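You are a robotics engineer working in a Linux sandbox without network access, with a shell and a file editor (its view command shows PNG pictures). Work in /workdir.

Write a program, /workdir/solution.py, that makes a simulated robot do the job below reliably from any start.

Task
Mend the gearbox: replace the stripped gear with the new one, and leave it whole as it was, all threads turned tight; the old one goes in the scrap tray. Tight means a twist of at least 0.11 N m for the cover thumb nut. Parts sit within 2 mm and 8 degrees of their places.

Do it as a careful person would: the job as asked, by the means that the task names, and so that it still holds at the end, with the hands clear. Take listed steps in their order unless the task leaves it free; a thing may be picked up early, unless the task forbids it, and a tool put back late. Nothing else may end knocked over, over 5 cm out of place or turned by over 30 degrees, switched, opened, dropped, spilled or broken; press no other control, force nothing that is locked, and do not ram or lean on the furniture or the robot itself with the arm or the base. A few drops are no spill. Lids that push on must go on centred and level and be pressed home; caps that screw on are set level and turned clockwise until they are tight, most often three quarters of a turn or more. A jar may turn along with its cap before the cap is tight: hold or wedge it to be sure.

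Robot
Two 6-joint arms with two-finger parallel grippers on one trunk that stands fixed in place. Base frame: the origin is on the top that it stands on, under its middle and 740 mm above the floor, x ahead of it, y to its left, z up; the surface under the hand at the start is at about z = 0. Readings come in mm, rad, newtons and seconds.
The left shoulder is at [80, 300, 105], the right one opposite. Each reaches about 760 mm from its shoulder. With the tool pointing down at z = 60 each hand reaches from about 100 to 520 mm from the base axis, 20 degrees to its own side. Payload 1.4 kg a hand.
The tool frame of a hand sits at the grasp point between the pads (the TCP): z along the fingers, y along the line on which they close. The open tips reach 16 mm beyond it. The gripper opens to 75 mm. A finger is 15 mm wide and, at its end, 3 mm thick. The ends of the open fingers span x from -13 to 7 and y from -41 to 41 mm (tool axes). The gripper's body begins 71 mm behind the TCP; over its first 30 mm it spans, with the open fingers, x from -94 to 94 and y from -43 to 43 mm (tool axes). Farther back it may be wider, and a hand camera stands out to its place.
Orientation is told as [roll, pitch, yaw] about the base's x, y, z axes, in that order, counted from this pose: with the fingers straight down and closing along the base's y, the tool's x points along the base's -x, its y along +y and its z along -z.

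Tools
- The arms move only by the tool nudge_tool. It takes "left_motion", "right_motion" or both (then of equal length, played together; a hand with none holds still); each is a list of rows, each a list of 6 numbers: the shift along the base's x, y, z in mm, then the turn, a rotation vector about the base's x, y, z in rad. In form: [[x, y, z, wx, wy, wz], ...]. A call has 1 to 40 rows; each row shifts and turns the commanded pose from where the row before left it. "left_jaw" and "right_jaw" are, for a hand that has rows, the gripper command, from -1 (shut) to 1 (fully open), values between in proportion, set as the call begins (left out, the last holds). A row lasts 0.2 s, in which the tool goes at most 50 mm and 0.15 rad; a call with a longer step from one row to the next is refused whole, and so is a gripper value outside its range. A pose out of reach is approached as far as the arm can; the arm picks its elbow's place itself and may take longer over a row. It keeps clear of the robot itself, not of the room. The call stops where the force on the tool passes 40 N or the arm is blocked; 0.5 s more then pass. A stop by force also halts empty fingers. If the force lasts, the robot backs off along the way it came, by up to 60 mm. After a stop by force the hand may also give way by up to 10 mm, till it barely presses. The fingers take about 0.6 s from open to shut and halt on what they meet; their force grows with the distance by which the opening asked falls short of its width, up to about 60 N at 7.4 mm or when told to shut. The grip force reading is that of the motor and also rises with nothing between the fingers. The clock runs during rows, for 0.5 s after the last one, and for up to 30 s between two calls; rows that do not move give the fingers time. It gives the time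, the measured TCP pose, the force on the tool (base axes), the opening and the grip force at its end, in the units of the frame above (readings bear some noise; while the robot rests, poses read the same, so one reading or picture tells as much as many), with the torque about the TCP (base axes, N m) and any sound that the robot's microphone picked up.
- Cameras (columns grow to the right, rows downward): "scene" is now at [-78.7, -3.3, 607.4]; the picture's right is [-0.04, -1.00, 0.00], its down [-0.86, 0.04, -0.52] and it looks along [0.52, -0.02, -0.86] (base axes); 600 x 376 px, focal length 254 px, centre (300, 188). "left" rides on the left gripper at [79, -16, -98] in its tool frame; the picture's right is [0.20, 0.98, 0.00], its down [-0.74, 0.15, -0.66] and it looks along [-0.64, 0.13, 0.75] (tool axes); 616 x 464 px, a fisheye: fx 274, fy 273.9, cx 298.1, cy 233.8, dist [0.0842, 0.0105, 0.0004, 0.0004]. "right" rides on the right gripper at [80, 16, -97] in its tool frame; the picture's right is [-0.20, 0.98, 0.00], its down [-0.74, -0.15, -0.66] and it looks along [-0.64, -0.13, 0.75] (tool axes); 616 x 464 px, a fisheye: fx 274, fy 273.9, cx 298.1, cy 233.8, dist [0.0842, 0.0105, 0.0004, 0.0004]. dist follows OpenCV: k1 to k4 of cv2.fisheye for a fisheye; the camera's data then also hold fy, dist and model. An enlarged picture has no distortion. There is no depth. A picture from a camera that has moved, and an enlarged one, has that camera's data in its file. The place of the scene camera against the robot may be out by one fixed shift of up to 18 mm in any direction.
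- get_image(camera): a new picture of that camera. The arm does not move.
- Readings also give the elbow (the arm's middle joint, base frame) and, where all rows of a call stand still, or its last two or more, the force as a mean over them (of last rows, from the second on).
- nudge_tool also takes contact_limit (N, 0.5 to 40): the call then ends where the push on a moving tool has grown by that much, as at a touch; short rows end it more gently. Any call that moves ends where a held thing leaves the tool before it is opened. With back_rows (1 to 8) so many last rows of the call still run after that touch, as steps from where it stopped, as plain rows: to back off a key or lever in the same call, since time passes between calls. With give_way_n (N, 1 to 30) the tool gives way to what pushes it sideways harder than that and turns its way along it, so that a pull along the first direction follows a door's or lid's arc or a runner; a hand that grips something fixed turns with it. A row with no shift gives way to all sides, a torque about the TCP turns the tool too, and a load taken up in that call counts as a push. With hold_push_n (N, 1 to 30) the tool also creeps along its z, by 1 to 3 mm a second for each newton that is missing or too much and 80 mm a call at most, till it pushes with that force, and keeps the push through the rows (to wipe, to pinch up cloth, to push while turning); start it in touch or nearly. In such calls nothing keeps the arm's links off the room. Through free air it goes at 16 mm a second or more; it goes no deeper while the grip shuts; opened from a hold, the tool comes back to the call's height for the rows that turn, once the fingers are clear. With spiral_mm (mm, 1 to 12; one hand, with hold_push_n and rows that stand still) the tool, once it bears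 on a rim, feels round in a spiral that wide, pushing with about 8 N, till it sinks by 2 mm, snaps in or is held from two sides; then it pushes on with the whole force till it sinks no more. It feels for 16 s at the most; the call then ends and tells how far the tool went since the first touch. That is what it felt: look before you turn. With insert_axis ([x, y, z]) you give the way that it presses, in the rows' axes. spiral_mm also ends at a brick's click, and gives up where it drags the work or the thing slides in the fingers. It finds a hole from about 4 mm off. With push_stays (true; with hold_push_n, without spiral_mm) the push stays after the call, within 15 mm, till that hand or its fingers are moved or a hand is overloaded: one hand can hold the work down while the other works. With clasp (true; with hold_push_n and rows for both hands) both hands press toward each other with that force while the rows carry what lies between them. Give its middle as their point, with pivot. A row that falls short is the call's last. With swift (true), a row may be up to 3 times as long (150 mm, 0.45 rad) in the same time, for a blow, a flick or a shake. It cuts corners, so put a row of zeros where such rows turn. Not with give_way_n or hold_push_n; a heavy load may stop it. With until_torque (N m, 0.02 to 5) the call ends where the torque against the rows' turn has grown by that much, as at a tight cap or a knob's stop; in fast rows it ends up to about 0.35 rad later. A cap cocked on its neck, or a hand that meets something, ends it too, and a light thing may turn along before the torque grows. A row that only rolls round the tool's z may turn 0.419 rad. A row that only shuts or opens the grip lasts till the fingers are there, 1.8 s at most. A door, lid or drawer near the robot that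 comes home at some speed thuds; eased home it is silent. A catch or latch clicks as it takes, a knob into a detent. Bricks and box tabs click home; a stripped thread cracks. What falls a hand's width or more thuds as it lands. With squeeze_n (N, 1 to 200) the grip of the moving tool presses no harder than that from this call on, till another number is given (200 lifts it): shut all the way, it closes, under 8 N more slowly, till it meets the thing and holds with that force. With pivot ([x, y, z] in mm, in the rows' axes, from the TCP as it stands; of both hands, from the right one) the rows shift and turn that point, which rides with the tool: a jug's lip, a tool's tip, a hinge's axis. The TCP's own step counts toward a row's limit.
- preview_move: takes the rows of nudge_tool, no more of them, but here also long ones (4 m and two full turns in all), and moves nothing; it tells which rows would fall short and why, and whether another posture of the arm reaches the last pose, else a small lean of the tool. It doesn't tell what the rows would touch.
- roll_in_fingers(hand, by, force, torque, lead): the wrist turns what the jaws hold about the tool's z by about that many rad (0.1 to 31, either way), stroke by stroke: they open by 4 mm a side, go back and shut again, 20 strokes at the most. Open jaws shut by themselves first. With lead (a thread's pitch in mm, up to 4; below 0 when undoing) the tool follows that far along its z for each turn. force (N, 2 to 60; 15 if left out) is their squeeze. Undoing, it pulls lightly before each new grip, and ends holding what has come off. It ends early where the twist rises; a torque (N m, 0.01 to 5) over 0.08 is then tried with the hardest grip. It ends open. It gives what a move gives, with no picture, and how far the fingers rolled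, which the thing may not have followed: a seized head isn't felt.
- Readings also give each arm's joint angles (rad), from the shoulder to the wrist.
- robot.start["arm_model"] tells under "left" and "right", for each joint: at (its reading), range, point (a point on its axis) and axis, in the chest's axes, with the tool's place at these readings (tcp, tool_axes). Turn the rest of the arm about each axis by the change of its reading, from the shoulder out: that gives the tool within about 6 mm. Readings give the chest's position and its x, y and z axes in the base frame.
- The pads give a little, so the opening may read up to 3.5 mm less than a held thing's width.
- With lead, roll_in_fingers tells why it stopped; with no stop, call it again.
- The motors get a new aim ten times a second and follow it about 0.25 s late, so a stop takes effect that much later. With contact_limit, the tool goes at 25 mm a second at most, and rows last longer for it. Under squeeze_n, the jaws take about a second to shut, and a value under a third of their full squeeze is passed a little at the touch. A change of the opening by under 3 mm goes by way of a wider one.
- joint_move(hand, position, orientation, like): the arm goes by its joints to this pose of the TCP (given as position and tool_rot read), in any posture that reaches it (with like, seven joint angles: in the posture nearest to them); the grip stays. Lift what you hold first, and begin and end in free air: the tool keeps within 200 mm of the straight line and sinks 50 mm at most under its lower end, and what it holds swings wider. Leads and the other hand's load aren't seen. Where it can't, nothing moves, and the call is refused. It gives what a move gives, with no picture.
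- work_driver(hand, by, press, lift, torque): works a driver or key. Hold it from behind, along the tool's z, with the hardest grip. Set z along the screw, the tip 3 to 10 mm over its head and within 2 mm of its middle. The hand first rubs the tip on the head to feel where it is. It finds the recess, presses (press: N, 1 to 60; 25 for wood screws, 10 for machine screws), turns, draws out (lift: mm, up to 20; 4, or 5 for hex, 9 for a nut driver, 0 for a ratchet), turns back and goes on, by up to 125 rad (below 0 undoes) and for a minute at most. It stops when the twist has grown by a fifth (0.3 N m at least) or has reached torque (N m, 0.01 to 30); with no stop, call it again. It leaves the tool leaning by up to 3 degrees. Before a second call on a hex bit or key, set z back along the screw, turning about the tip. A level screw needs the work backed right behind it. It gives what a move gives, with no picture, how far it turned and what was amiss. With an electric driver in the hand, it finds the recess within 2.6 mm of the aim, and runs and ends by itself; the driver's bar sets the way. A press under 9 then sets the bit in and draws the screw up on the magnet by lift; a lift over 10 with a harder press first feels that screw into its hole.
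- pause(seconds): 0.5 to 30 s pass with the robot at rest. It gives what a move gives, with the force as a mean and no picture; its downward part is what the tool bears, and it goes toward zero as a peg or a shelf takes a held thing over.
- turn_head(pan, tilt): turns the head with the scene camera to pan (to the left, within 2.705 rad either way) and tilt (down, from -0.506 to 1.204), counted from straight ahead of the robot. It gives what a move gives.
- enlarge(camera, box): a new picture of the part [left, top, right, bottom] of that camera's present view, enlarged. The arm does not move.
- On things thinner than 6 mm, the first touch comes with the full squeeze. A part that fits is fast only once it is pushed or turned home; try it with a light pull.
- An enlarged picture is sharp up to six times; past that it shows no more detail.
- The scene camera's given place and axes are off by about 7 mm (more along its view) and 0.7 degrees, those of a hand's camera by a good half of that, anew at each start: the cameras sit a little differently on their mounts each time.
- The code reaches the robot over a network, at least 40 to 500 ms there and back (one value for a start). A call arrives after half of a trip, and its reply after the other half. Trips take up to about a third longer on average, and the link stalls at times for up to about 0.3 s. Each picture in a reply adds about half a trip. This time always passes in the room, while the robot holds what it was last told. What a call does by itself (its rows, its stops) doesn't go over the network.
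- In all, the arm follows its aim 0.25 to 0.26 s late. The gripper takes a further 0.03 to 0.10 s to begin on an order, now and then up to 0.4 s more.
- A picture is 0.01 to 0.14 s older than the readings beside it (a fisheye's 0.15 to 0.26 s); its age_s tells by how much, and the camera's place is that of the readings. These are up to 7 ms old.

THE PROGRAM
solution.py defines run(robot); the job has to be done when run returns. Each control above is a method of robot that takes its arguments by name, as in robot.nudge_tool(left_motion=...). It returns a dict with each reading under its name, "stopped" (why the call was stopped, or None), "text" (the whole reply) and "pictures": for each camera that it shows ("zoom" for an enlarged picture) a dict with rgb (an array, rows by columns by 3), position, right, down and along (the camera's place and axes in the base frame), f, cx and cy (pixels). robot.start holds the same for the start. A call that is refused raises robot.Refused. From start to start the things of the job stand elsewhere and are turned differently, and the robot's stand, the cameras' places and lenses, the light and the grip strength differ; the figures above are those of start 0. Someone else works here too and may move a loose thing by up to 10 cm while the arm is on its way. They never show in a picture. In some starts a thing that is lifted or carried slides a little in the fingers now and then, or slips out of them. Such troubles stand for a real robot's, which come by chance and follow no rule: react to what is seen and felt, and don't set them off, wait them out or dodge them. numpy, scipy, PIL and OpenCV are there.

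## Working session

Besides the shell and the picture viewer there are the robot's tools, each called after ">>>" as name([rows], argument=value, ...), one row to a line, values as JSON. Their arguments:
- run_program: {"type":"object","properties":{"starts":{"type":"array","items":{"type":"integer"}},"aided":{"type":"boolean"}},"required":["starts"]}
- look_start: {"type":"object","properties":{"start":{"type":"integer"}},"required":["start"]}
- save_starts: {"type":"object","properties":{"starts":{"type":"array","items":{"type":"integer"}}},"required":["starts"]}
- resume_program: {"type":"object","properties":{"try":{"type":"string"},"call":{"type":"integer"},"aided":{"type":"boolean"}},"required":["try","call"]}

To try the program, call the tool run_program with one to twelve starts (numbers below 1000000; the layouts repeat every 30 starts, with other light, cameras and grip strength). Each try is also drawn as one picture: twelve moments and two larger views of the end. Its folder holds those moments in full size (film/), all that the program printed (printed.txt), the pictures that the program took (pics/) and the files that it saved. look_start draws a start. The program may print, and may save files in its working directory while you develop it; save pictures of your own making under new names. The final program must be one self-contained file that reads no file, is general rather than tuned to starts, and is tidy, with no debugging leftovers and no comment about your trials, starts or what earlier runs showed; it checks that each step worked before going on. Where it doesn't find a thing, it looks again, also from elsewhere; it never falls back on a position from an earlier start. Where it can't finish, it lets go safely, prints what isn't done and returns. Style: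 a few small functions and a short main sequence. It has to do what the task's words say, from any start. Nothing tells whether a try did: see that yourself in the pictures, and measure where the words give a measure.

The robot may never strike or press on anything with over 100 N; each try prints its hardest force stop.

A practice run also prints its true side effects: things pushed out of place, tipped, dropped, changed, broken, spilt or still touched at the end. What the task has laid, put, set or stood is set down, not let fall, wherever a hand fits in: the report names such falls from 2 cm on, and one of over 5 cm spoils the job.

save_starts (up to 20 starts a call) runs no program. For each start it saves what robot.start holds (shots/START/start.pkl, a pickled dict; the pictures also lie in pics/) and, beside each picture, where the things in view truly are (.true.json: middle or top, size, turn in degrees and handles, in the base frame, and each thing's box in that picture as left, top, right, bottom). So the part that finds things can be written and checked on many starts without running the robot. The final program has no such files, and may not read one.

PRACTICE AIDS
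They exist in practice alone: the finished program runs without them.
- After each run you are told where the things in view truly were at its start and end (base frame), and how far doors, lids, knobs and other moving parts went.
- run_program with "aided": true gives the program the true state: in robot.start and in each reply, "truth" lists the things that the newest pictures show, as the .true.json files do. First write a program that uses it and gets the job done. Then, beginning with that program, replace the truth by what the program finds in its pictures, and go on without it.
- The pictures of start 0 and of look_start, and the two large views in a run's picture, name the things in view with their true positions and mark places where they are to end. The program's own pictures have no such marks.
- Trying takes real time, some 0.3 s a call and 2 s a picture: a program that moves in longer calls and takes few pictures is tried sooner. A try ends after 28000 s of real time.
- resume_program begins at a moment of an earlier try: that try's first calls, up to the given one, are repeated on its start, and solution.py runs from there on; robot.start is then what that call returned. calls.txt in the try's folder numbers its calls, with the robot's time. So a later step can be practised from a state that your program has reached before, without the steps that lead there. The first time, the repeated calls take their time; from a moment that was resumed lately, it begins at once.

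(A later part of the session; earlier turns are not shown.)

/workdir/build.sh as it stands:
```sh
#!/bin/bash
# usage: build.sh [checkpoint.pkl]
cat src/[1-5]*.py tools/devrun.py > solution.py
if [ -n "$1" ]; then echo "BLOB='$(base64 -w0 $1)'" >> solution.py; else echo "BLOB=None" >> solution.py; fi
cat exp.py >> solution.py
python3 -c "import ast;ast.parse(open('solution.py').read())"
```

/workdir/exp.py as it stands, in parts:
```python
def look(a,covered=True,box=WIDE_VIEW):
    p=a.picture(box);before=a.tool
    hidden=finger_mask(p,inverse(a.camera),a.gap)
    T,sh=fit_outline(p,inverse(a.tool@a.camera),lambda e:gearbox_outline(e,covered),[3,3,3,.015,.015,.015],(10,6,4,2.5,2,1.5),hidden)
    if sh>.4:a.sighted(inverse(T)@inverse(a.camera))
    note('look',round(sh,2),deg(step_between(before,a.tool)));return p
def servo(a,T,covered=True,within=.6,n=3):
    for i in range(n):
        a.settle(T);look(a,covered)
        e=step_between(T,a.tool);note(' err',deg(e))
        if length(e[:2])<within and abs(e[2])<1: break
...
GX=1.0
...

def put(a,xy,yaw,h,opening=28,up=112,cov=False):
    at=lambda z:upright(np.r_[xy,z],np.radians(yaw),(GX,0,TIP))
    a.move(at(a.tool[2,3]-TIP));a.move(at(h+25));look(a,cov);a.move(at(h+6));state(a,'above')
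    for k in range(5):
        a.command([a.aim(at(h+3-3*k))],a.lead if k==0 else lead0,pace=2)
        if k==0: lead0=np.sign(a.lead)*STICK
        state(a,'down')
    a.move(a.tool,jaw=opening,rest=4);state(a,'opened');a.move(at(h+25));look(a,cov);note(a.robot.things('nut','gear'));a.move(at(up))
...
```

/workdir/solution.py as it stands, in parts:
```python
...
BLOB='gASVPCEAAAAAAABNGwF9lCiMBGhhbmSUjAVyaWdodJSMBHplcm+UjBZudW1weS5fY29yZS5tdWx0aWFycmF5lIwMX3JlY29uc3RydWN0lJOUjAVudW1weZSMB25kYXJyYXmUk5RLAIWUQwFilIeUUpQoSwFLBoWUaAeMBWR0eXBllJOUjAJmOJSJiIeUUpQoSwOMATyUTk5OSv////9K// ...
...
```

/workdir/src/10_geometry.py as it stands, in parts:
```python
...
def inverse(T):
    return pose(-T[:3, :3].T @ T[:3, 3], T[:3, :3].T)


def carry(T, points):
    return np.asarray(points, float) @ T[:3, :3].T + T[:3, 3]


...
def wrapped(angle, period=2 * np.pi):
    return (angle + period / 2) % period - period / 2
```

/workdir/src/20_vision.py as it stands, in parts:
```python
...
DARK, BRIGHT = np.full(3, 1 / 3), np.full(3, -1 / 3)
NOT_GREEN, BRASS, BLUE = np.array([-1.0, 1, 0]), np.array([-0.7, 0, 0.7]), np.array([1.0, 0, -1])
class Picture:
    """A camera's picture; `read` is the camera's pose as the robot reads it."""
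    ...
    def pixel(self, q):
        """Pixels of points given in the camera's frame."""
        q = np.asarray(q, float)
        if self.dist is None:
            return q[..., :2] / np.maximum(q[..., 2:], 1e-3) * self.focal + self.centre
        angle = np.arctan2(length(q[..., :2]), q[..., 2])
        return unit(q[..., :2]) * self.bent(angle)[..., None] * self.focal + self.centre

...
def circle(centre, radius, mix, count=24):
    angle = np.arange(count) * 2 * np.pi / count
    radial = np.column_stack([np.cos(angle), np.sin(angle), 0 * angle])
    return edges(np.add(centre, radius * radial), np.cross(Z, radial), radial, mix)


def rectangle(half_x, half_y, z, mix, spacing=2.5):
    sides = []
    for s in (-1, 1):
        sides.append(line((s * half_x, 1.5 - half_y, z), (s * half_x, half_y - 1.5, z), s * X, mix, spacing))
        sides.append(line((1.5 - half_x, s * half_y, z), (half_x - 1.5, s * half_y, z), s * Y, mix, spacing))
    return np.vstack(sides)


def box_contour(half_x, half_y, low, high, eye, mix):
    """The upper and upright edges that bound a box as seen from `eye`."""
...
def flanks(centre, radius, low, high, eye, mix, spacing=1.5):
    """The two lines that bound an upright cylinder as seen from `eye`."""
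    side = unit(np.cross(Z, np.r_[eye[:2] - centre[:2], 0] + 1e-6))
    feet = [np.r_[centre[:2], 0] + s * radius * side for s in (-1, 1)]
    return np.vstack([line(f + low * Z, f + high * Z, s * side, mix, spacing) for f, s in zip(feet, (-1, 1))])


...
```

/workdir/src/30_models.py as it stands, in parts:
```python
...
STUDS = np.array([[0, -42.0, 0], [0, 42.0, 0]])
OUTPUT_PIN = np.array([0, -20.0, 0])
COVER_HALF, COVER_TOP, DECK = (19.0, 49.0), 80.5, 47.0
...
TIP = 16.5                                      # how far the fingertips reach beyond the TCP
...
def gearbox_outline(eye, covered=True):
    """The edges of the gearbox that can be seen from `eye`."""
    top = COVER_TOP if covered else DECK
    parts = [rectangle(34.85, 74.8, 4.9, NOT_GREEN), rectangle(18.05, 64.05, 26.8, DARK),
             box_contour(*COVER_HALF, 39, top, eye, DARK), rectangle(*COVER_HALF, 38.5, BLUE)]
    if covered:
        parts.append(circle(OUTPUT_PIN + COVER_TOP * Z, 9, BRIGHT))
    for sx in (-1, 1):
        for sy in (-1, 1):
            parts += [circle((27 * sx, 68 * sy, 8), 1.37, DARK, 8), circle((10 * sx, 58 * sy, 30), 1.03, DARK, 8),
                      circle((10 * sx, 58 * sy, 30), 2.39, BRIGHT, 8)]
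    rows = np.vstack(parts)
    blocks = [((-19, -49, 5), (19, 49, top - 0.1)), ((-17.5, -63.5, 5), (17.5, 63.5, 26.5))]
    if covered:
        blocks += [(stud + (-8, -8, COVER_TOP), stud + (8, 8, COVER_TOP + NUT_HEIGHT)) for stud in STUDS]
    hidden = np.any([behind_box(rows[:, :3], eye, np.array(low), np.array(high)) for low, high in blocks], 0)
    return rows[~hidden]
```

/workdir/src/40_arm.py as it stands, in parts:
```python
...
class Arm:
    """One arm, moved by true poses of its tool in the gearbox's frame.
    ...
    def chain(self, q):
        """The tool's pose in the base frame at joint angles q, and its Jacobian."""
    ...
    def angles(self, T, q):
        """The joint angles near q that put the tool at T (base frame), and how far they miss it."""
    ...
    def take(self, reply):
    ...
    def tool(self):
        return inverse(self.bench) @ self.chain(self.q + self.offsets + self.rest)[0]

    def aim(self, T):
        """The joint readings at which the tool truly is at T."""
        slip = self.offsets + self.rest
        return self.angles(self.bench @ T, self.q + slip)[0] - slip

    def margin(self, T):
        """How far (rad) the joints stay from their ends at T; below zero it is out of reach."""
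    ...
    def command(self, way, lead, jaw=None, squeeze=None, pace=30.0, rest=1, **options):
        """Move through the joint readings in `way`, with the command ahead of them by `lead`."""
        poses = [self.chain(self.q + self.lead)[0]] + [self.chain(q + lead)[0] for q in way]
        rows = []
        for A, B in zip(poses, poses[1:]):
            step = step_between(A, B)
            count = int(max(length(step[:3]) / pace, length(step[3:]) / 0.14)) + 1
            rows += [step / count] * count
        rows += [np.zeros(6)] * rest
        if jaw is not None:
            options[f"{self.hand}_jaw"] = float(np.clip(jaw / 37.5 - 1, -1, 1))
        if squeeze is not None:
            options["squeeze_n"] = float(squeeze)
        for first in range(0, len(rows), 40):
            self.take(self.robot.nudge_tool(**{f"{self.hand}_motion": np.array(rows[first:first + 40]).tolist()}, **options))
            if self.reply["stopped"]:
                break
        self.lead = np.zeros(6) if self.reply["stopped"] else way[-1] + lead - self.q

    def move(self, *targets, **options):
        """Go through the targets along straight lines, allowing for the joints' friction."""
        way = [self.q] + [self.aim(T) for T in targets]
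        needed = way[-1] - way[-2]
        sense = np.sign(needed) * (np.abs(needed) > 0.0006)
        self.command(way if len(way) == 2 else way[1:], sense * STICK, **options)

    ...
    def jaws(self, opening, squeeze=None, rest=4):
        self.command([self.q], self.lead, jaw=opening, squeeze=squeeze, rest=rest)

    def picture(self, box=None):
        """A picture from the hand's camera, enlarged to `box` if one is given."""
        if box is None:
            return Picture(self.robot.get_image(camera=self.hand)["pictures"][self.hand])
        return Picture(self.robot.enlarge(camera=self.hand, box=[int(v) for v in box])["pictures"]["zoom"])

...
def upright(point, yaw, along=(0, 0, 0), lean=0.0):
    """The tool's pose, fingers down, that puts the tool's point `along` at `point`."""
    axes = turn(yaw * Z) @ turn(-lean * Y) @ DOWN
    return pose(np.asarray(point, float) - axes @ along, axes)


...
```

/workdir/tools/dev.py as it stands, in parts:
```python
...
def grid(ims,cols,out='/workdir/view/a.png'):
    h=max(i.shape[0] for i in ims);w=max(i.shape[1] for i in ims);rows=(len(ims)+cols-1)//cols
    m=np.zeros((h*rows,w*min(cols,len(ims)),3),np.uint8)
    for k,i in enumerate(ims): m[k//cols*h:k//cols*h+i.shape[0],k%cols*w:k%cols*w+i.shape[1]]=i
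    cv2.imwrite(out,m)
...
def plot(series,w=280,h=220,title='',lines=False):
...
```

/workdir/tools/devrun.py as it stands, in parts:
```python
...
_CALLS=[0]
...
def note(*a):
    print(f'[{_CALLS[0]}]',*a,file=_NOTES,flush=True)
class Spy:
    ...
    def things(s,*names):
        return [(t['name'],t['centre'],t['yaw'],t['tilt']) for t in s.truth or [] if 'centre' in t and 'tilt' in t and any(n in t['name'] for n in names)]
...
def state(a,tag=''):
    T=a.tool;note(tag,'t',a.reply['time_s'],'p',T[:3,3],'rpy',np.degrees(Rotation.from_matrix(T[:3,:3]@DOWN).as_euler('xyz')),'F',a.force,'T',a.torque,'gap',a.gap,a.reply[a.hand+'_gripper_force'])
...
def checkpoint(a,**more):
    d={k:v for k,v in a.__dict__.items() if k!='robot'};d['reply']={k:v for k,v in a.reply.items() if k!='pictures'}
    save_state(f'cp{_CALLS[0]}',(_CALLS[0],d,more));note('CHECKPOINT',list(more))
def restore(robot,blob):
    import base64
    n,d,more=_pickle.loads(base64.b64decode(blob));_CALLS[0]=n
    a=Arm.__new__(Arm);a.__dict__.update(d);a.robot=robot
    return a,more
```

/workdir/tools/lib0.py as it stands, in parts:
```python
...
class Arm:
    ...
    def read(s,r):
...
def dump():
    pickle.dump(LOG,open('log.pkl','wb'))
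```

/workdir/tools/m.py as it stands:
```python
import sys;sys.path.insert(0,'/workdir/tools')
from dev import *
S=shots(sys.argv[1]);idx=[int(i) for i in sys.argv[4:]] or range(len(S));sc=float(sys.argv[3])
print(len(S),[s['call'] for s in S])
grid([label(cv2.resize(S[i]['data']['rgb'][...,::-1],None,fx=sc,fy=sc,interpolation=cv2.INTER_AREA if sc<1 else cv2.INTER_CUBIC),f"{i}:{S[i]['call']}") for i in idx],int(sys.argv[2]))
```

View /workdir/view/a.png

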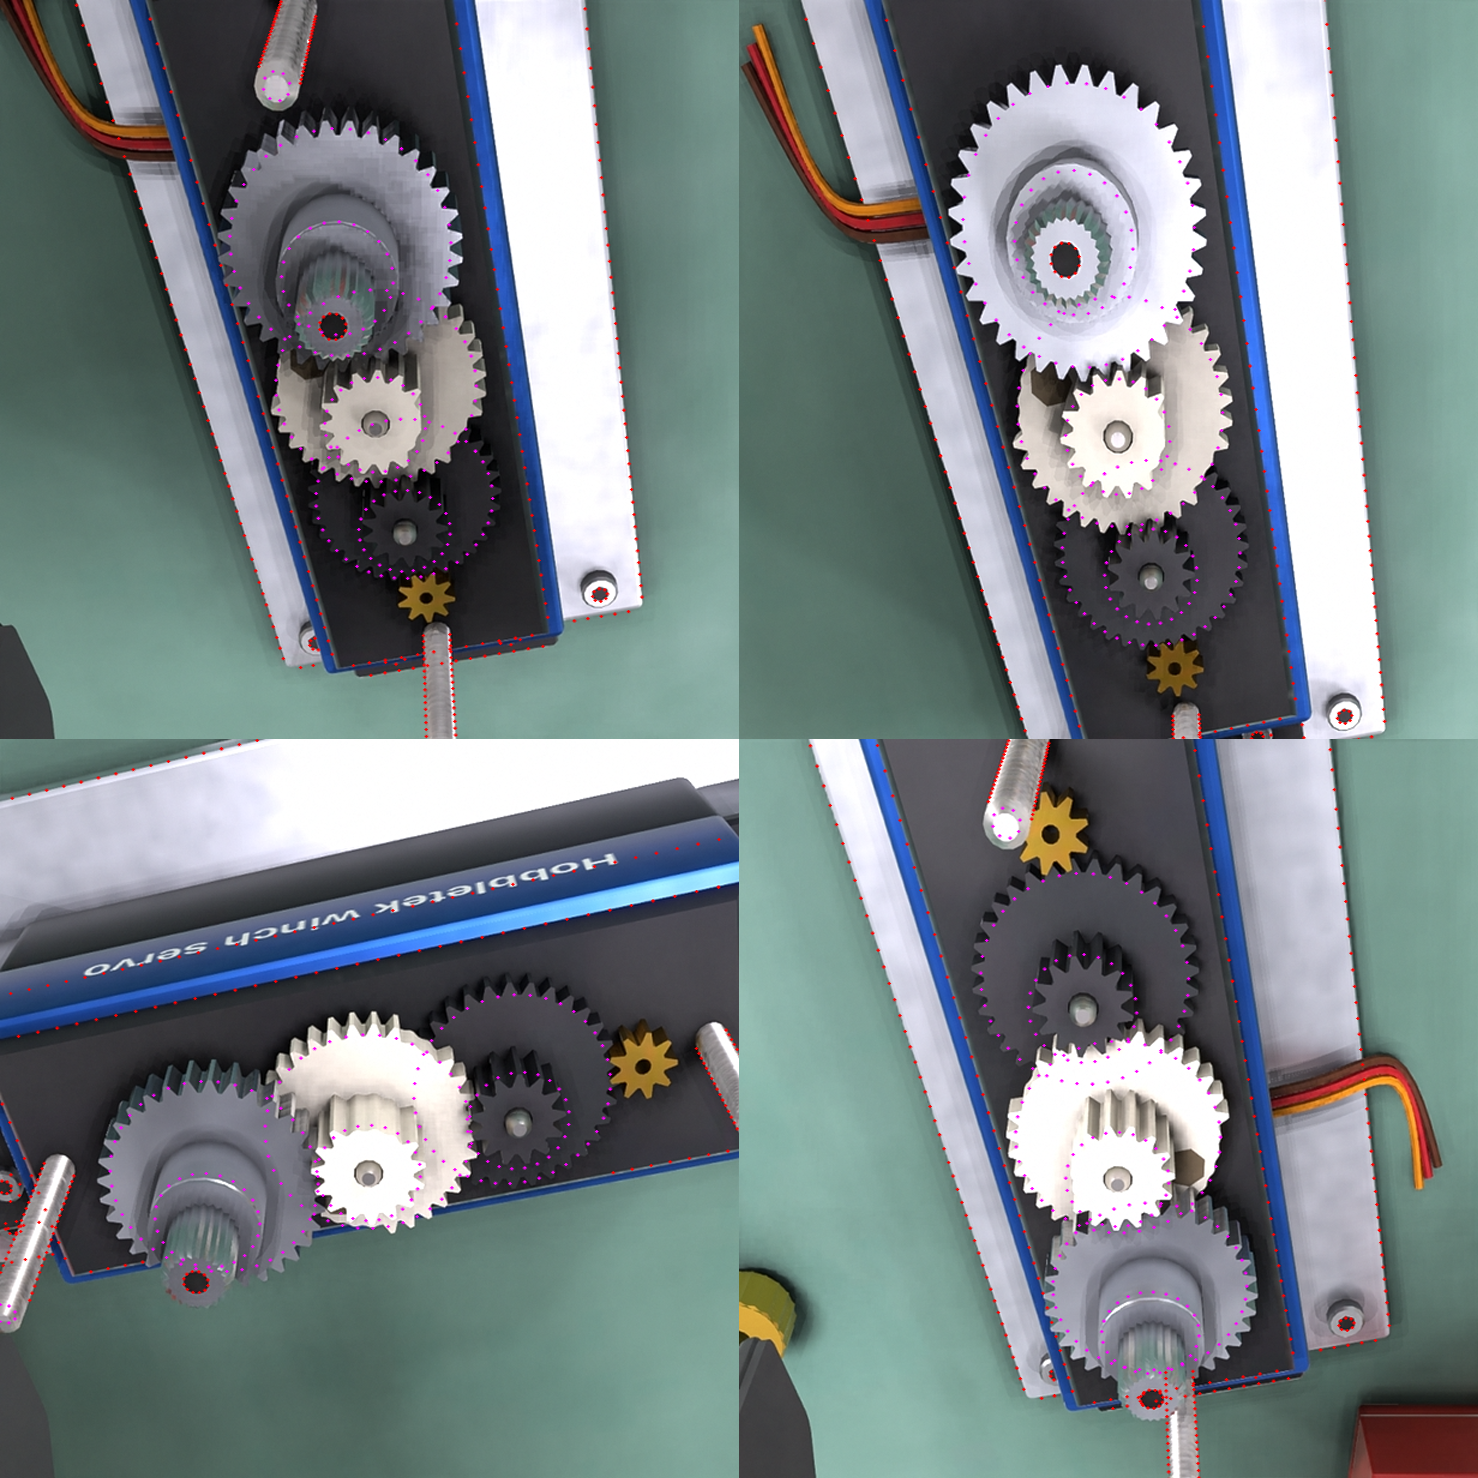

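```bash
cd /workdir; python3 - <<'EOF'
s=open('src/30_models.py').read()
s=s.replace('''    parts = [rectangle(34.85, 74.8, 4.9, NOT_GREEN), rectangle(18.05, 64.05, 26.8, DARK),
             box_contour(*COVER_HALF, 39, top, eye, DARK), rectangle(*COVER_HALF, 38.5, BLUE)]
    if covered:
        parts.append(circle(OUTPUT_PIN + COVER_TOP * Z, 9, BRIGHT))
''','''    parts = [rectangle(34.85, 74.8, 4.9, NOT_GREEN), rectangle(18.05, 64.05, 26.8, DARK), rectangle(*COVER_HALF, 38.3, BLUE)]
    if covered:
        parts += [box_contour(*COVER_HALF, 39, top, eye, DARK), circle(OUTPUT_PIN + COVER_TOP * Z, 9, BRIGHT)]
    else:
        parts += [rectangle(16.75, 46.8, 48, -BLUE)] + [flanks(stud, 2, 50, 82, eye, BRIGHT) for stud in STUDS]
''')
open('src/30_models.py','w').write(s)
s=open('exp.py').read()
s=s[:s.index('def put(')]+'''
def put(a,xy,yaw,h,opening=28,up=95,cov=False):
    at=lambda z:upright(np.r_[xy,z],np.radians(yaw),(GX,0,TIP))
    a.move(at(a.tool[2,3]-TIP));a.move(at(h+25));look(a,cov);a.move(at(h+6));zoom_at(a,carry(a.tool,(0,0,TIP)),55)
    a.move(at(h-3),pace=2);state(a,'down')
    a.move(a.tool,jaw=opening,rest=4);state(a,'opened');a.move(at(h+25));look(a,cov);zoom_at(a,np.r_[xy,8],50);note(a.robot.things('gear'));a.move(at(up))
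def zoom_at(a,point,half):
    p=Picture(a.robot.get_image(camera='right')['pictures']['right']) if not hasattr(zoom_at,'p') else zoom_at.p
    zoom_at.p=p
    u=p.pixel(carry(inverse(a.tool@a.camera),point));return a.picture([u[0]-half,u[1]-half,u[0]+half,u[1]+half])
def pick(a,xy,h,up,opening=30):
    at=lambda z:upright(np.r_[xy,z],np.pi/2,(GX,0,TIP))
    a.move(at(up),jaw=opening);a.move(at(h+15));look(a,False);a.move(at(h));servo(a,at(h),False,n=2);state(a,'at');zoom_at(a,np.r_[xy,h],55)
    a.jaws(0,25);state(a,'grip');zoom_at(a,np.r_[xy,h],55)
    a.move(at(h+8),at(h+16),at(h+24),pace=3);state(a,'lift');zoom_at(a,carry(a.tool,(0,0,TIP)),55);a.move(at(up));look(a,False);note(a.robot.things('gear'))
def run(robot):
    robot=Spy(robot);a,m=restore(robot,BLOB)
    pick(a,(0,-20),66,100);checkpoint(a)
    put(a,(-72,15),90,7,30)
    pick(a,(0,-1.3),61.5,100);checkpoint(a)
    put(a,(67,-140),90,10.5,30)
    for xyz,yaw in (((0,-30,95),90),((0,0,95),0),((0,0,95),-50),((0,0,95),130)):
        a.move(upright(xyz,np.radians(yaw),(GX,0,TIP)),jaw=75);look(a,False);zoom_at(a,(0,-10,60),55)
    checkpoint(a)
    pick(a,(-19,131),6.5,100);checkpoint(a)
'''
open('exp.py','w').write(s)
EOF
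./build.sh runs/013_start0/cp318.pkl
```

```text
(no output)
```

>>> resume_program(try="013_start0", call=318, aided=true)

```text
start 0: the program crashed; ended at 779 s after 52 calls; force stops 0; side effects: none; picture: runs/014_start0/film.png
truly, at the start (base frame, mm): new gear middle [318.0, 23.0, 7.0], turned -5.0 degrees; steel output gear middle [337.0, -128.0, 73.0], turned -90.0 degrees; gear cover middle [337.0, -108.0, 64.0], turned -90.0 degrees; cover thumb nut middle [337.0, -66.0, 87.0], turned -90.0 degrees; cover thumb nut middle [337.0, -150.0, 87.0], turned -90.0 degrees; scrap tray top [404.0, -248.0, 4.0], turned -12.0 degrees; yellow signal plug middle [415.0, 289.0, 5.0], turned -90.0 degrees; white signal plug middle [415.0, 335.0, 5.0], turned -90.0 degrees; yellow signal plug middle [415.0, 245.0, 5.0], turned -90.0 degrees; scrap tray middle [404.0, -248.0, 11.0], turned -12.0 degrees; white signal plug middle [415.0, 379.0, 5.0], turned -90.0 degrees; yellow signal lead middle [314.0, 267.0, 2.0]; white signal lead middle [314.0, 357.0, 2.0]; red signal plug middle [415.0, 425.0, 5.0], turned -90.0 degrees; servo leaflet middle [610.0, -220.0, 133.0], turned -91.0 degrees; spare gear block middle [397.0, 52.0, 12.0], turned -90.0 degrees
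truly, at the end (base frame, mm): black first gear middle [337.0, -91.0, 57.0], turned -90.0 degrees; new gear middle [318.0, 23.0, 7.0], turned -5.0 degrees; steel output gear middle [337.0, -128.0, 73.0], turned -90.0 degrees; gear cover middle [206.0, -119.0, 17.0], turned -90.0 degrees; cover thumb nut middle [357.0, 107.0, 7.0], turned -145.0 degrees; cover thumb nut middle [258.0, -153.0, 7.0], turned -113.0 degrees; stripped gear middle [337.0, -109.0, 62.0], turned -90.0 degrees; yellow signal plug middle [415.0, 289.0, 5.0], turned -90.0 degrees; white signal plug middle [415.0, 335.0, 5.0], turned -90.0 degrees; yellow signal plug middle [415.0, 245.0, 5.0], turned -90.0 degrees; white signal plug middle [415.0, 379.0, 5.0], turned -90.0 degrees; yellow signal lead middle [314.0, 267.0, 2.0]; white signal lead middle [314.0, 357.0, 2.0]; red signal plug middle [415.0, 425.0, 5.0], turned -90.0 degrees; spare gear block middle [397.0, 52.0, 12.0], turned -90.0 degrees; wiring chart middle [646.0, 492.0, 133.0], turned -90.0 degrees
Traceback (most recent call last):
  File "solution.py", line 572, in run
    pick(a,(0,-1.3),61.5,100);checkpoint(a)
    ~~~~^^^^^^^^^^^^^^^^^^^^^
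  File "solution.py", line 565, in pick
    a.move(at(up),jaw=opening);a.move(at(h+15));look(a,False);a.move(at(h));servo(a,at(h),False,n=2);state(a,'at');zoom_at(a,np.r_[xy,h],55)
                                                                                                                   ~~~~~~~^^^^^^^^^^^^^^^^^^
  File "solution.py", line 562, in zoom_at
    u=p.pixel(carry(inverse(a.tool@a.camera),point));return a.picture([u[0]-half,u[1]-half,u[0]+half,u[1]+half])
                                                            ~~~~~~~~~^^^^^^^^^^^^^^^^^^^^^^^^^^^^^^^^^^^^^^^^^^^
  File "solution.py", line 502, in _logged_picture
    p=_picture(a,*args,**kw);d=dict(list(_SPY[0].last['pictures'].values())[-1]);d['rgb']=cv2.imencode('.png',np.asarray(d['rgb'],np.uint8))[1]
  File "solution.py", line 412, in picture
    return Picture(self.robot.enlarge(camera=self.hand, box=[int(v) for v in box])["pictures"]["zoom"])
                   ~~~~~~~~~~~~~~~~~~^^^^^^^^^^^^^^^^^^^^^^^^^^^^^^^^^^^^^^^^^^^^^
  File "solution.py", line 485, in call
    r=getattr(s._r,name)(**kw);_CALLS[0]+=1
Refused: -66 is not a number from 0 to 464
```

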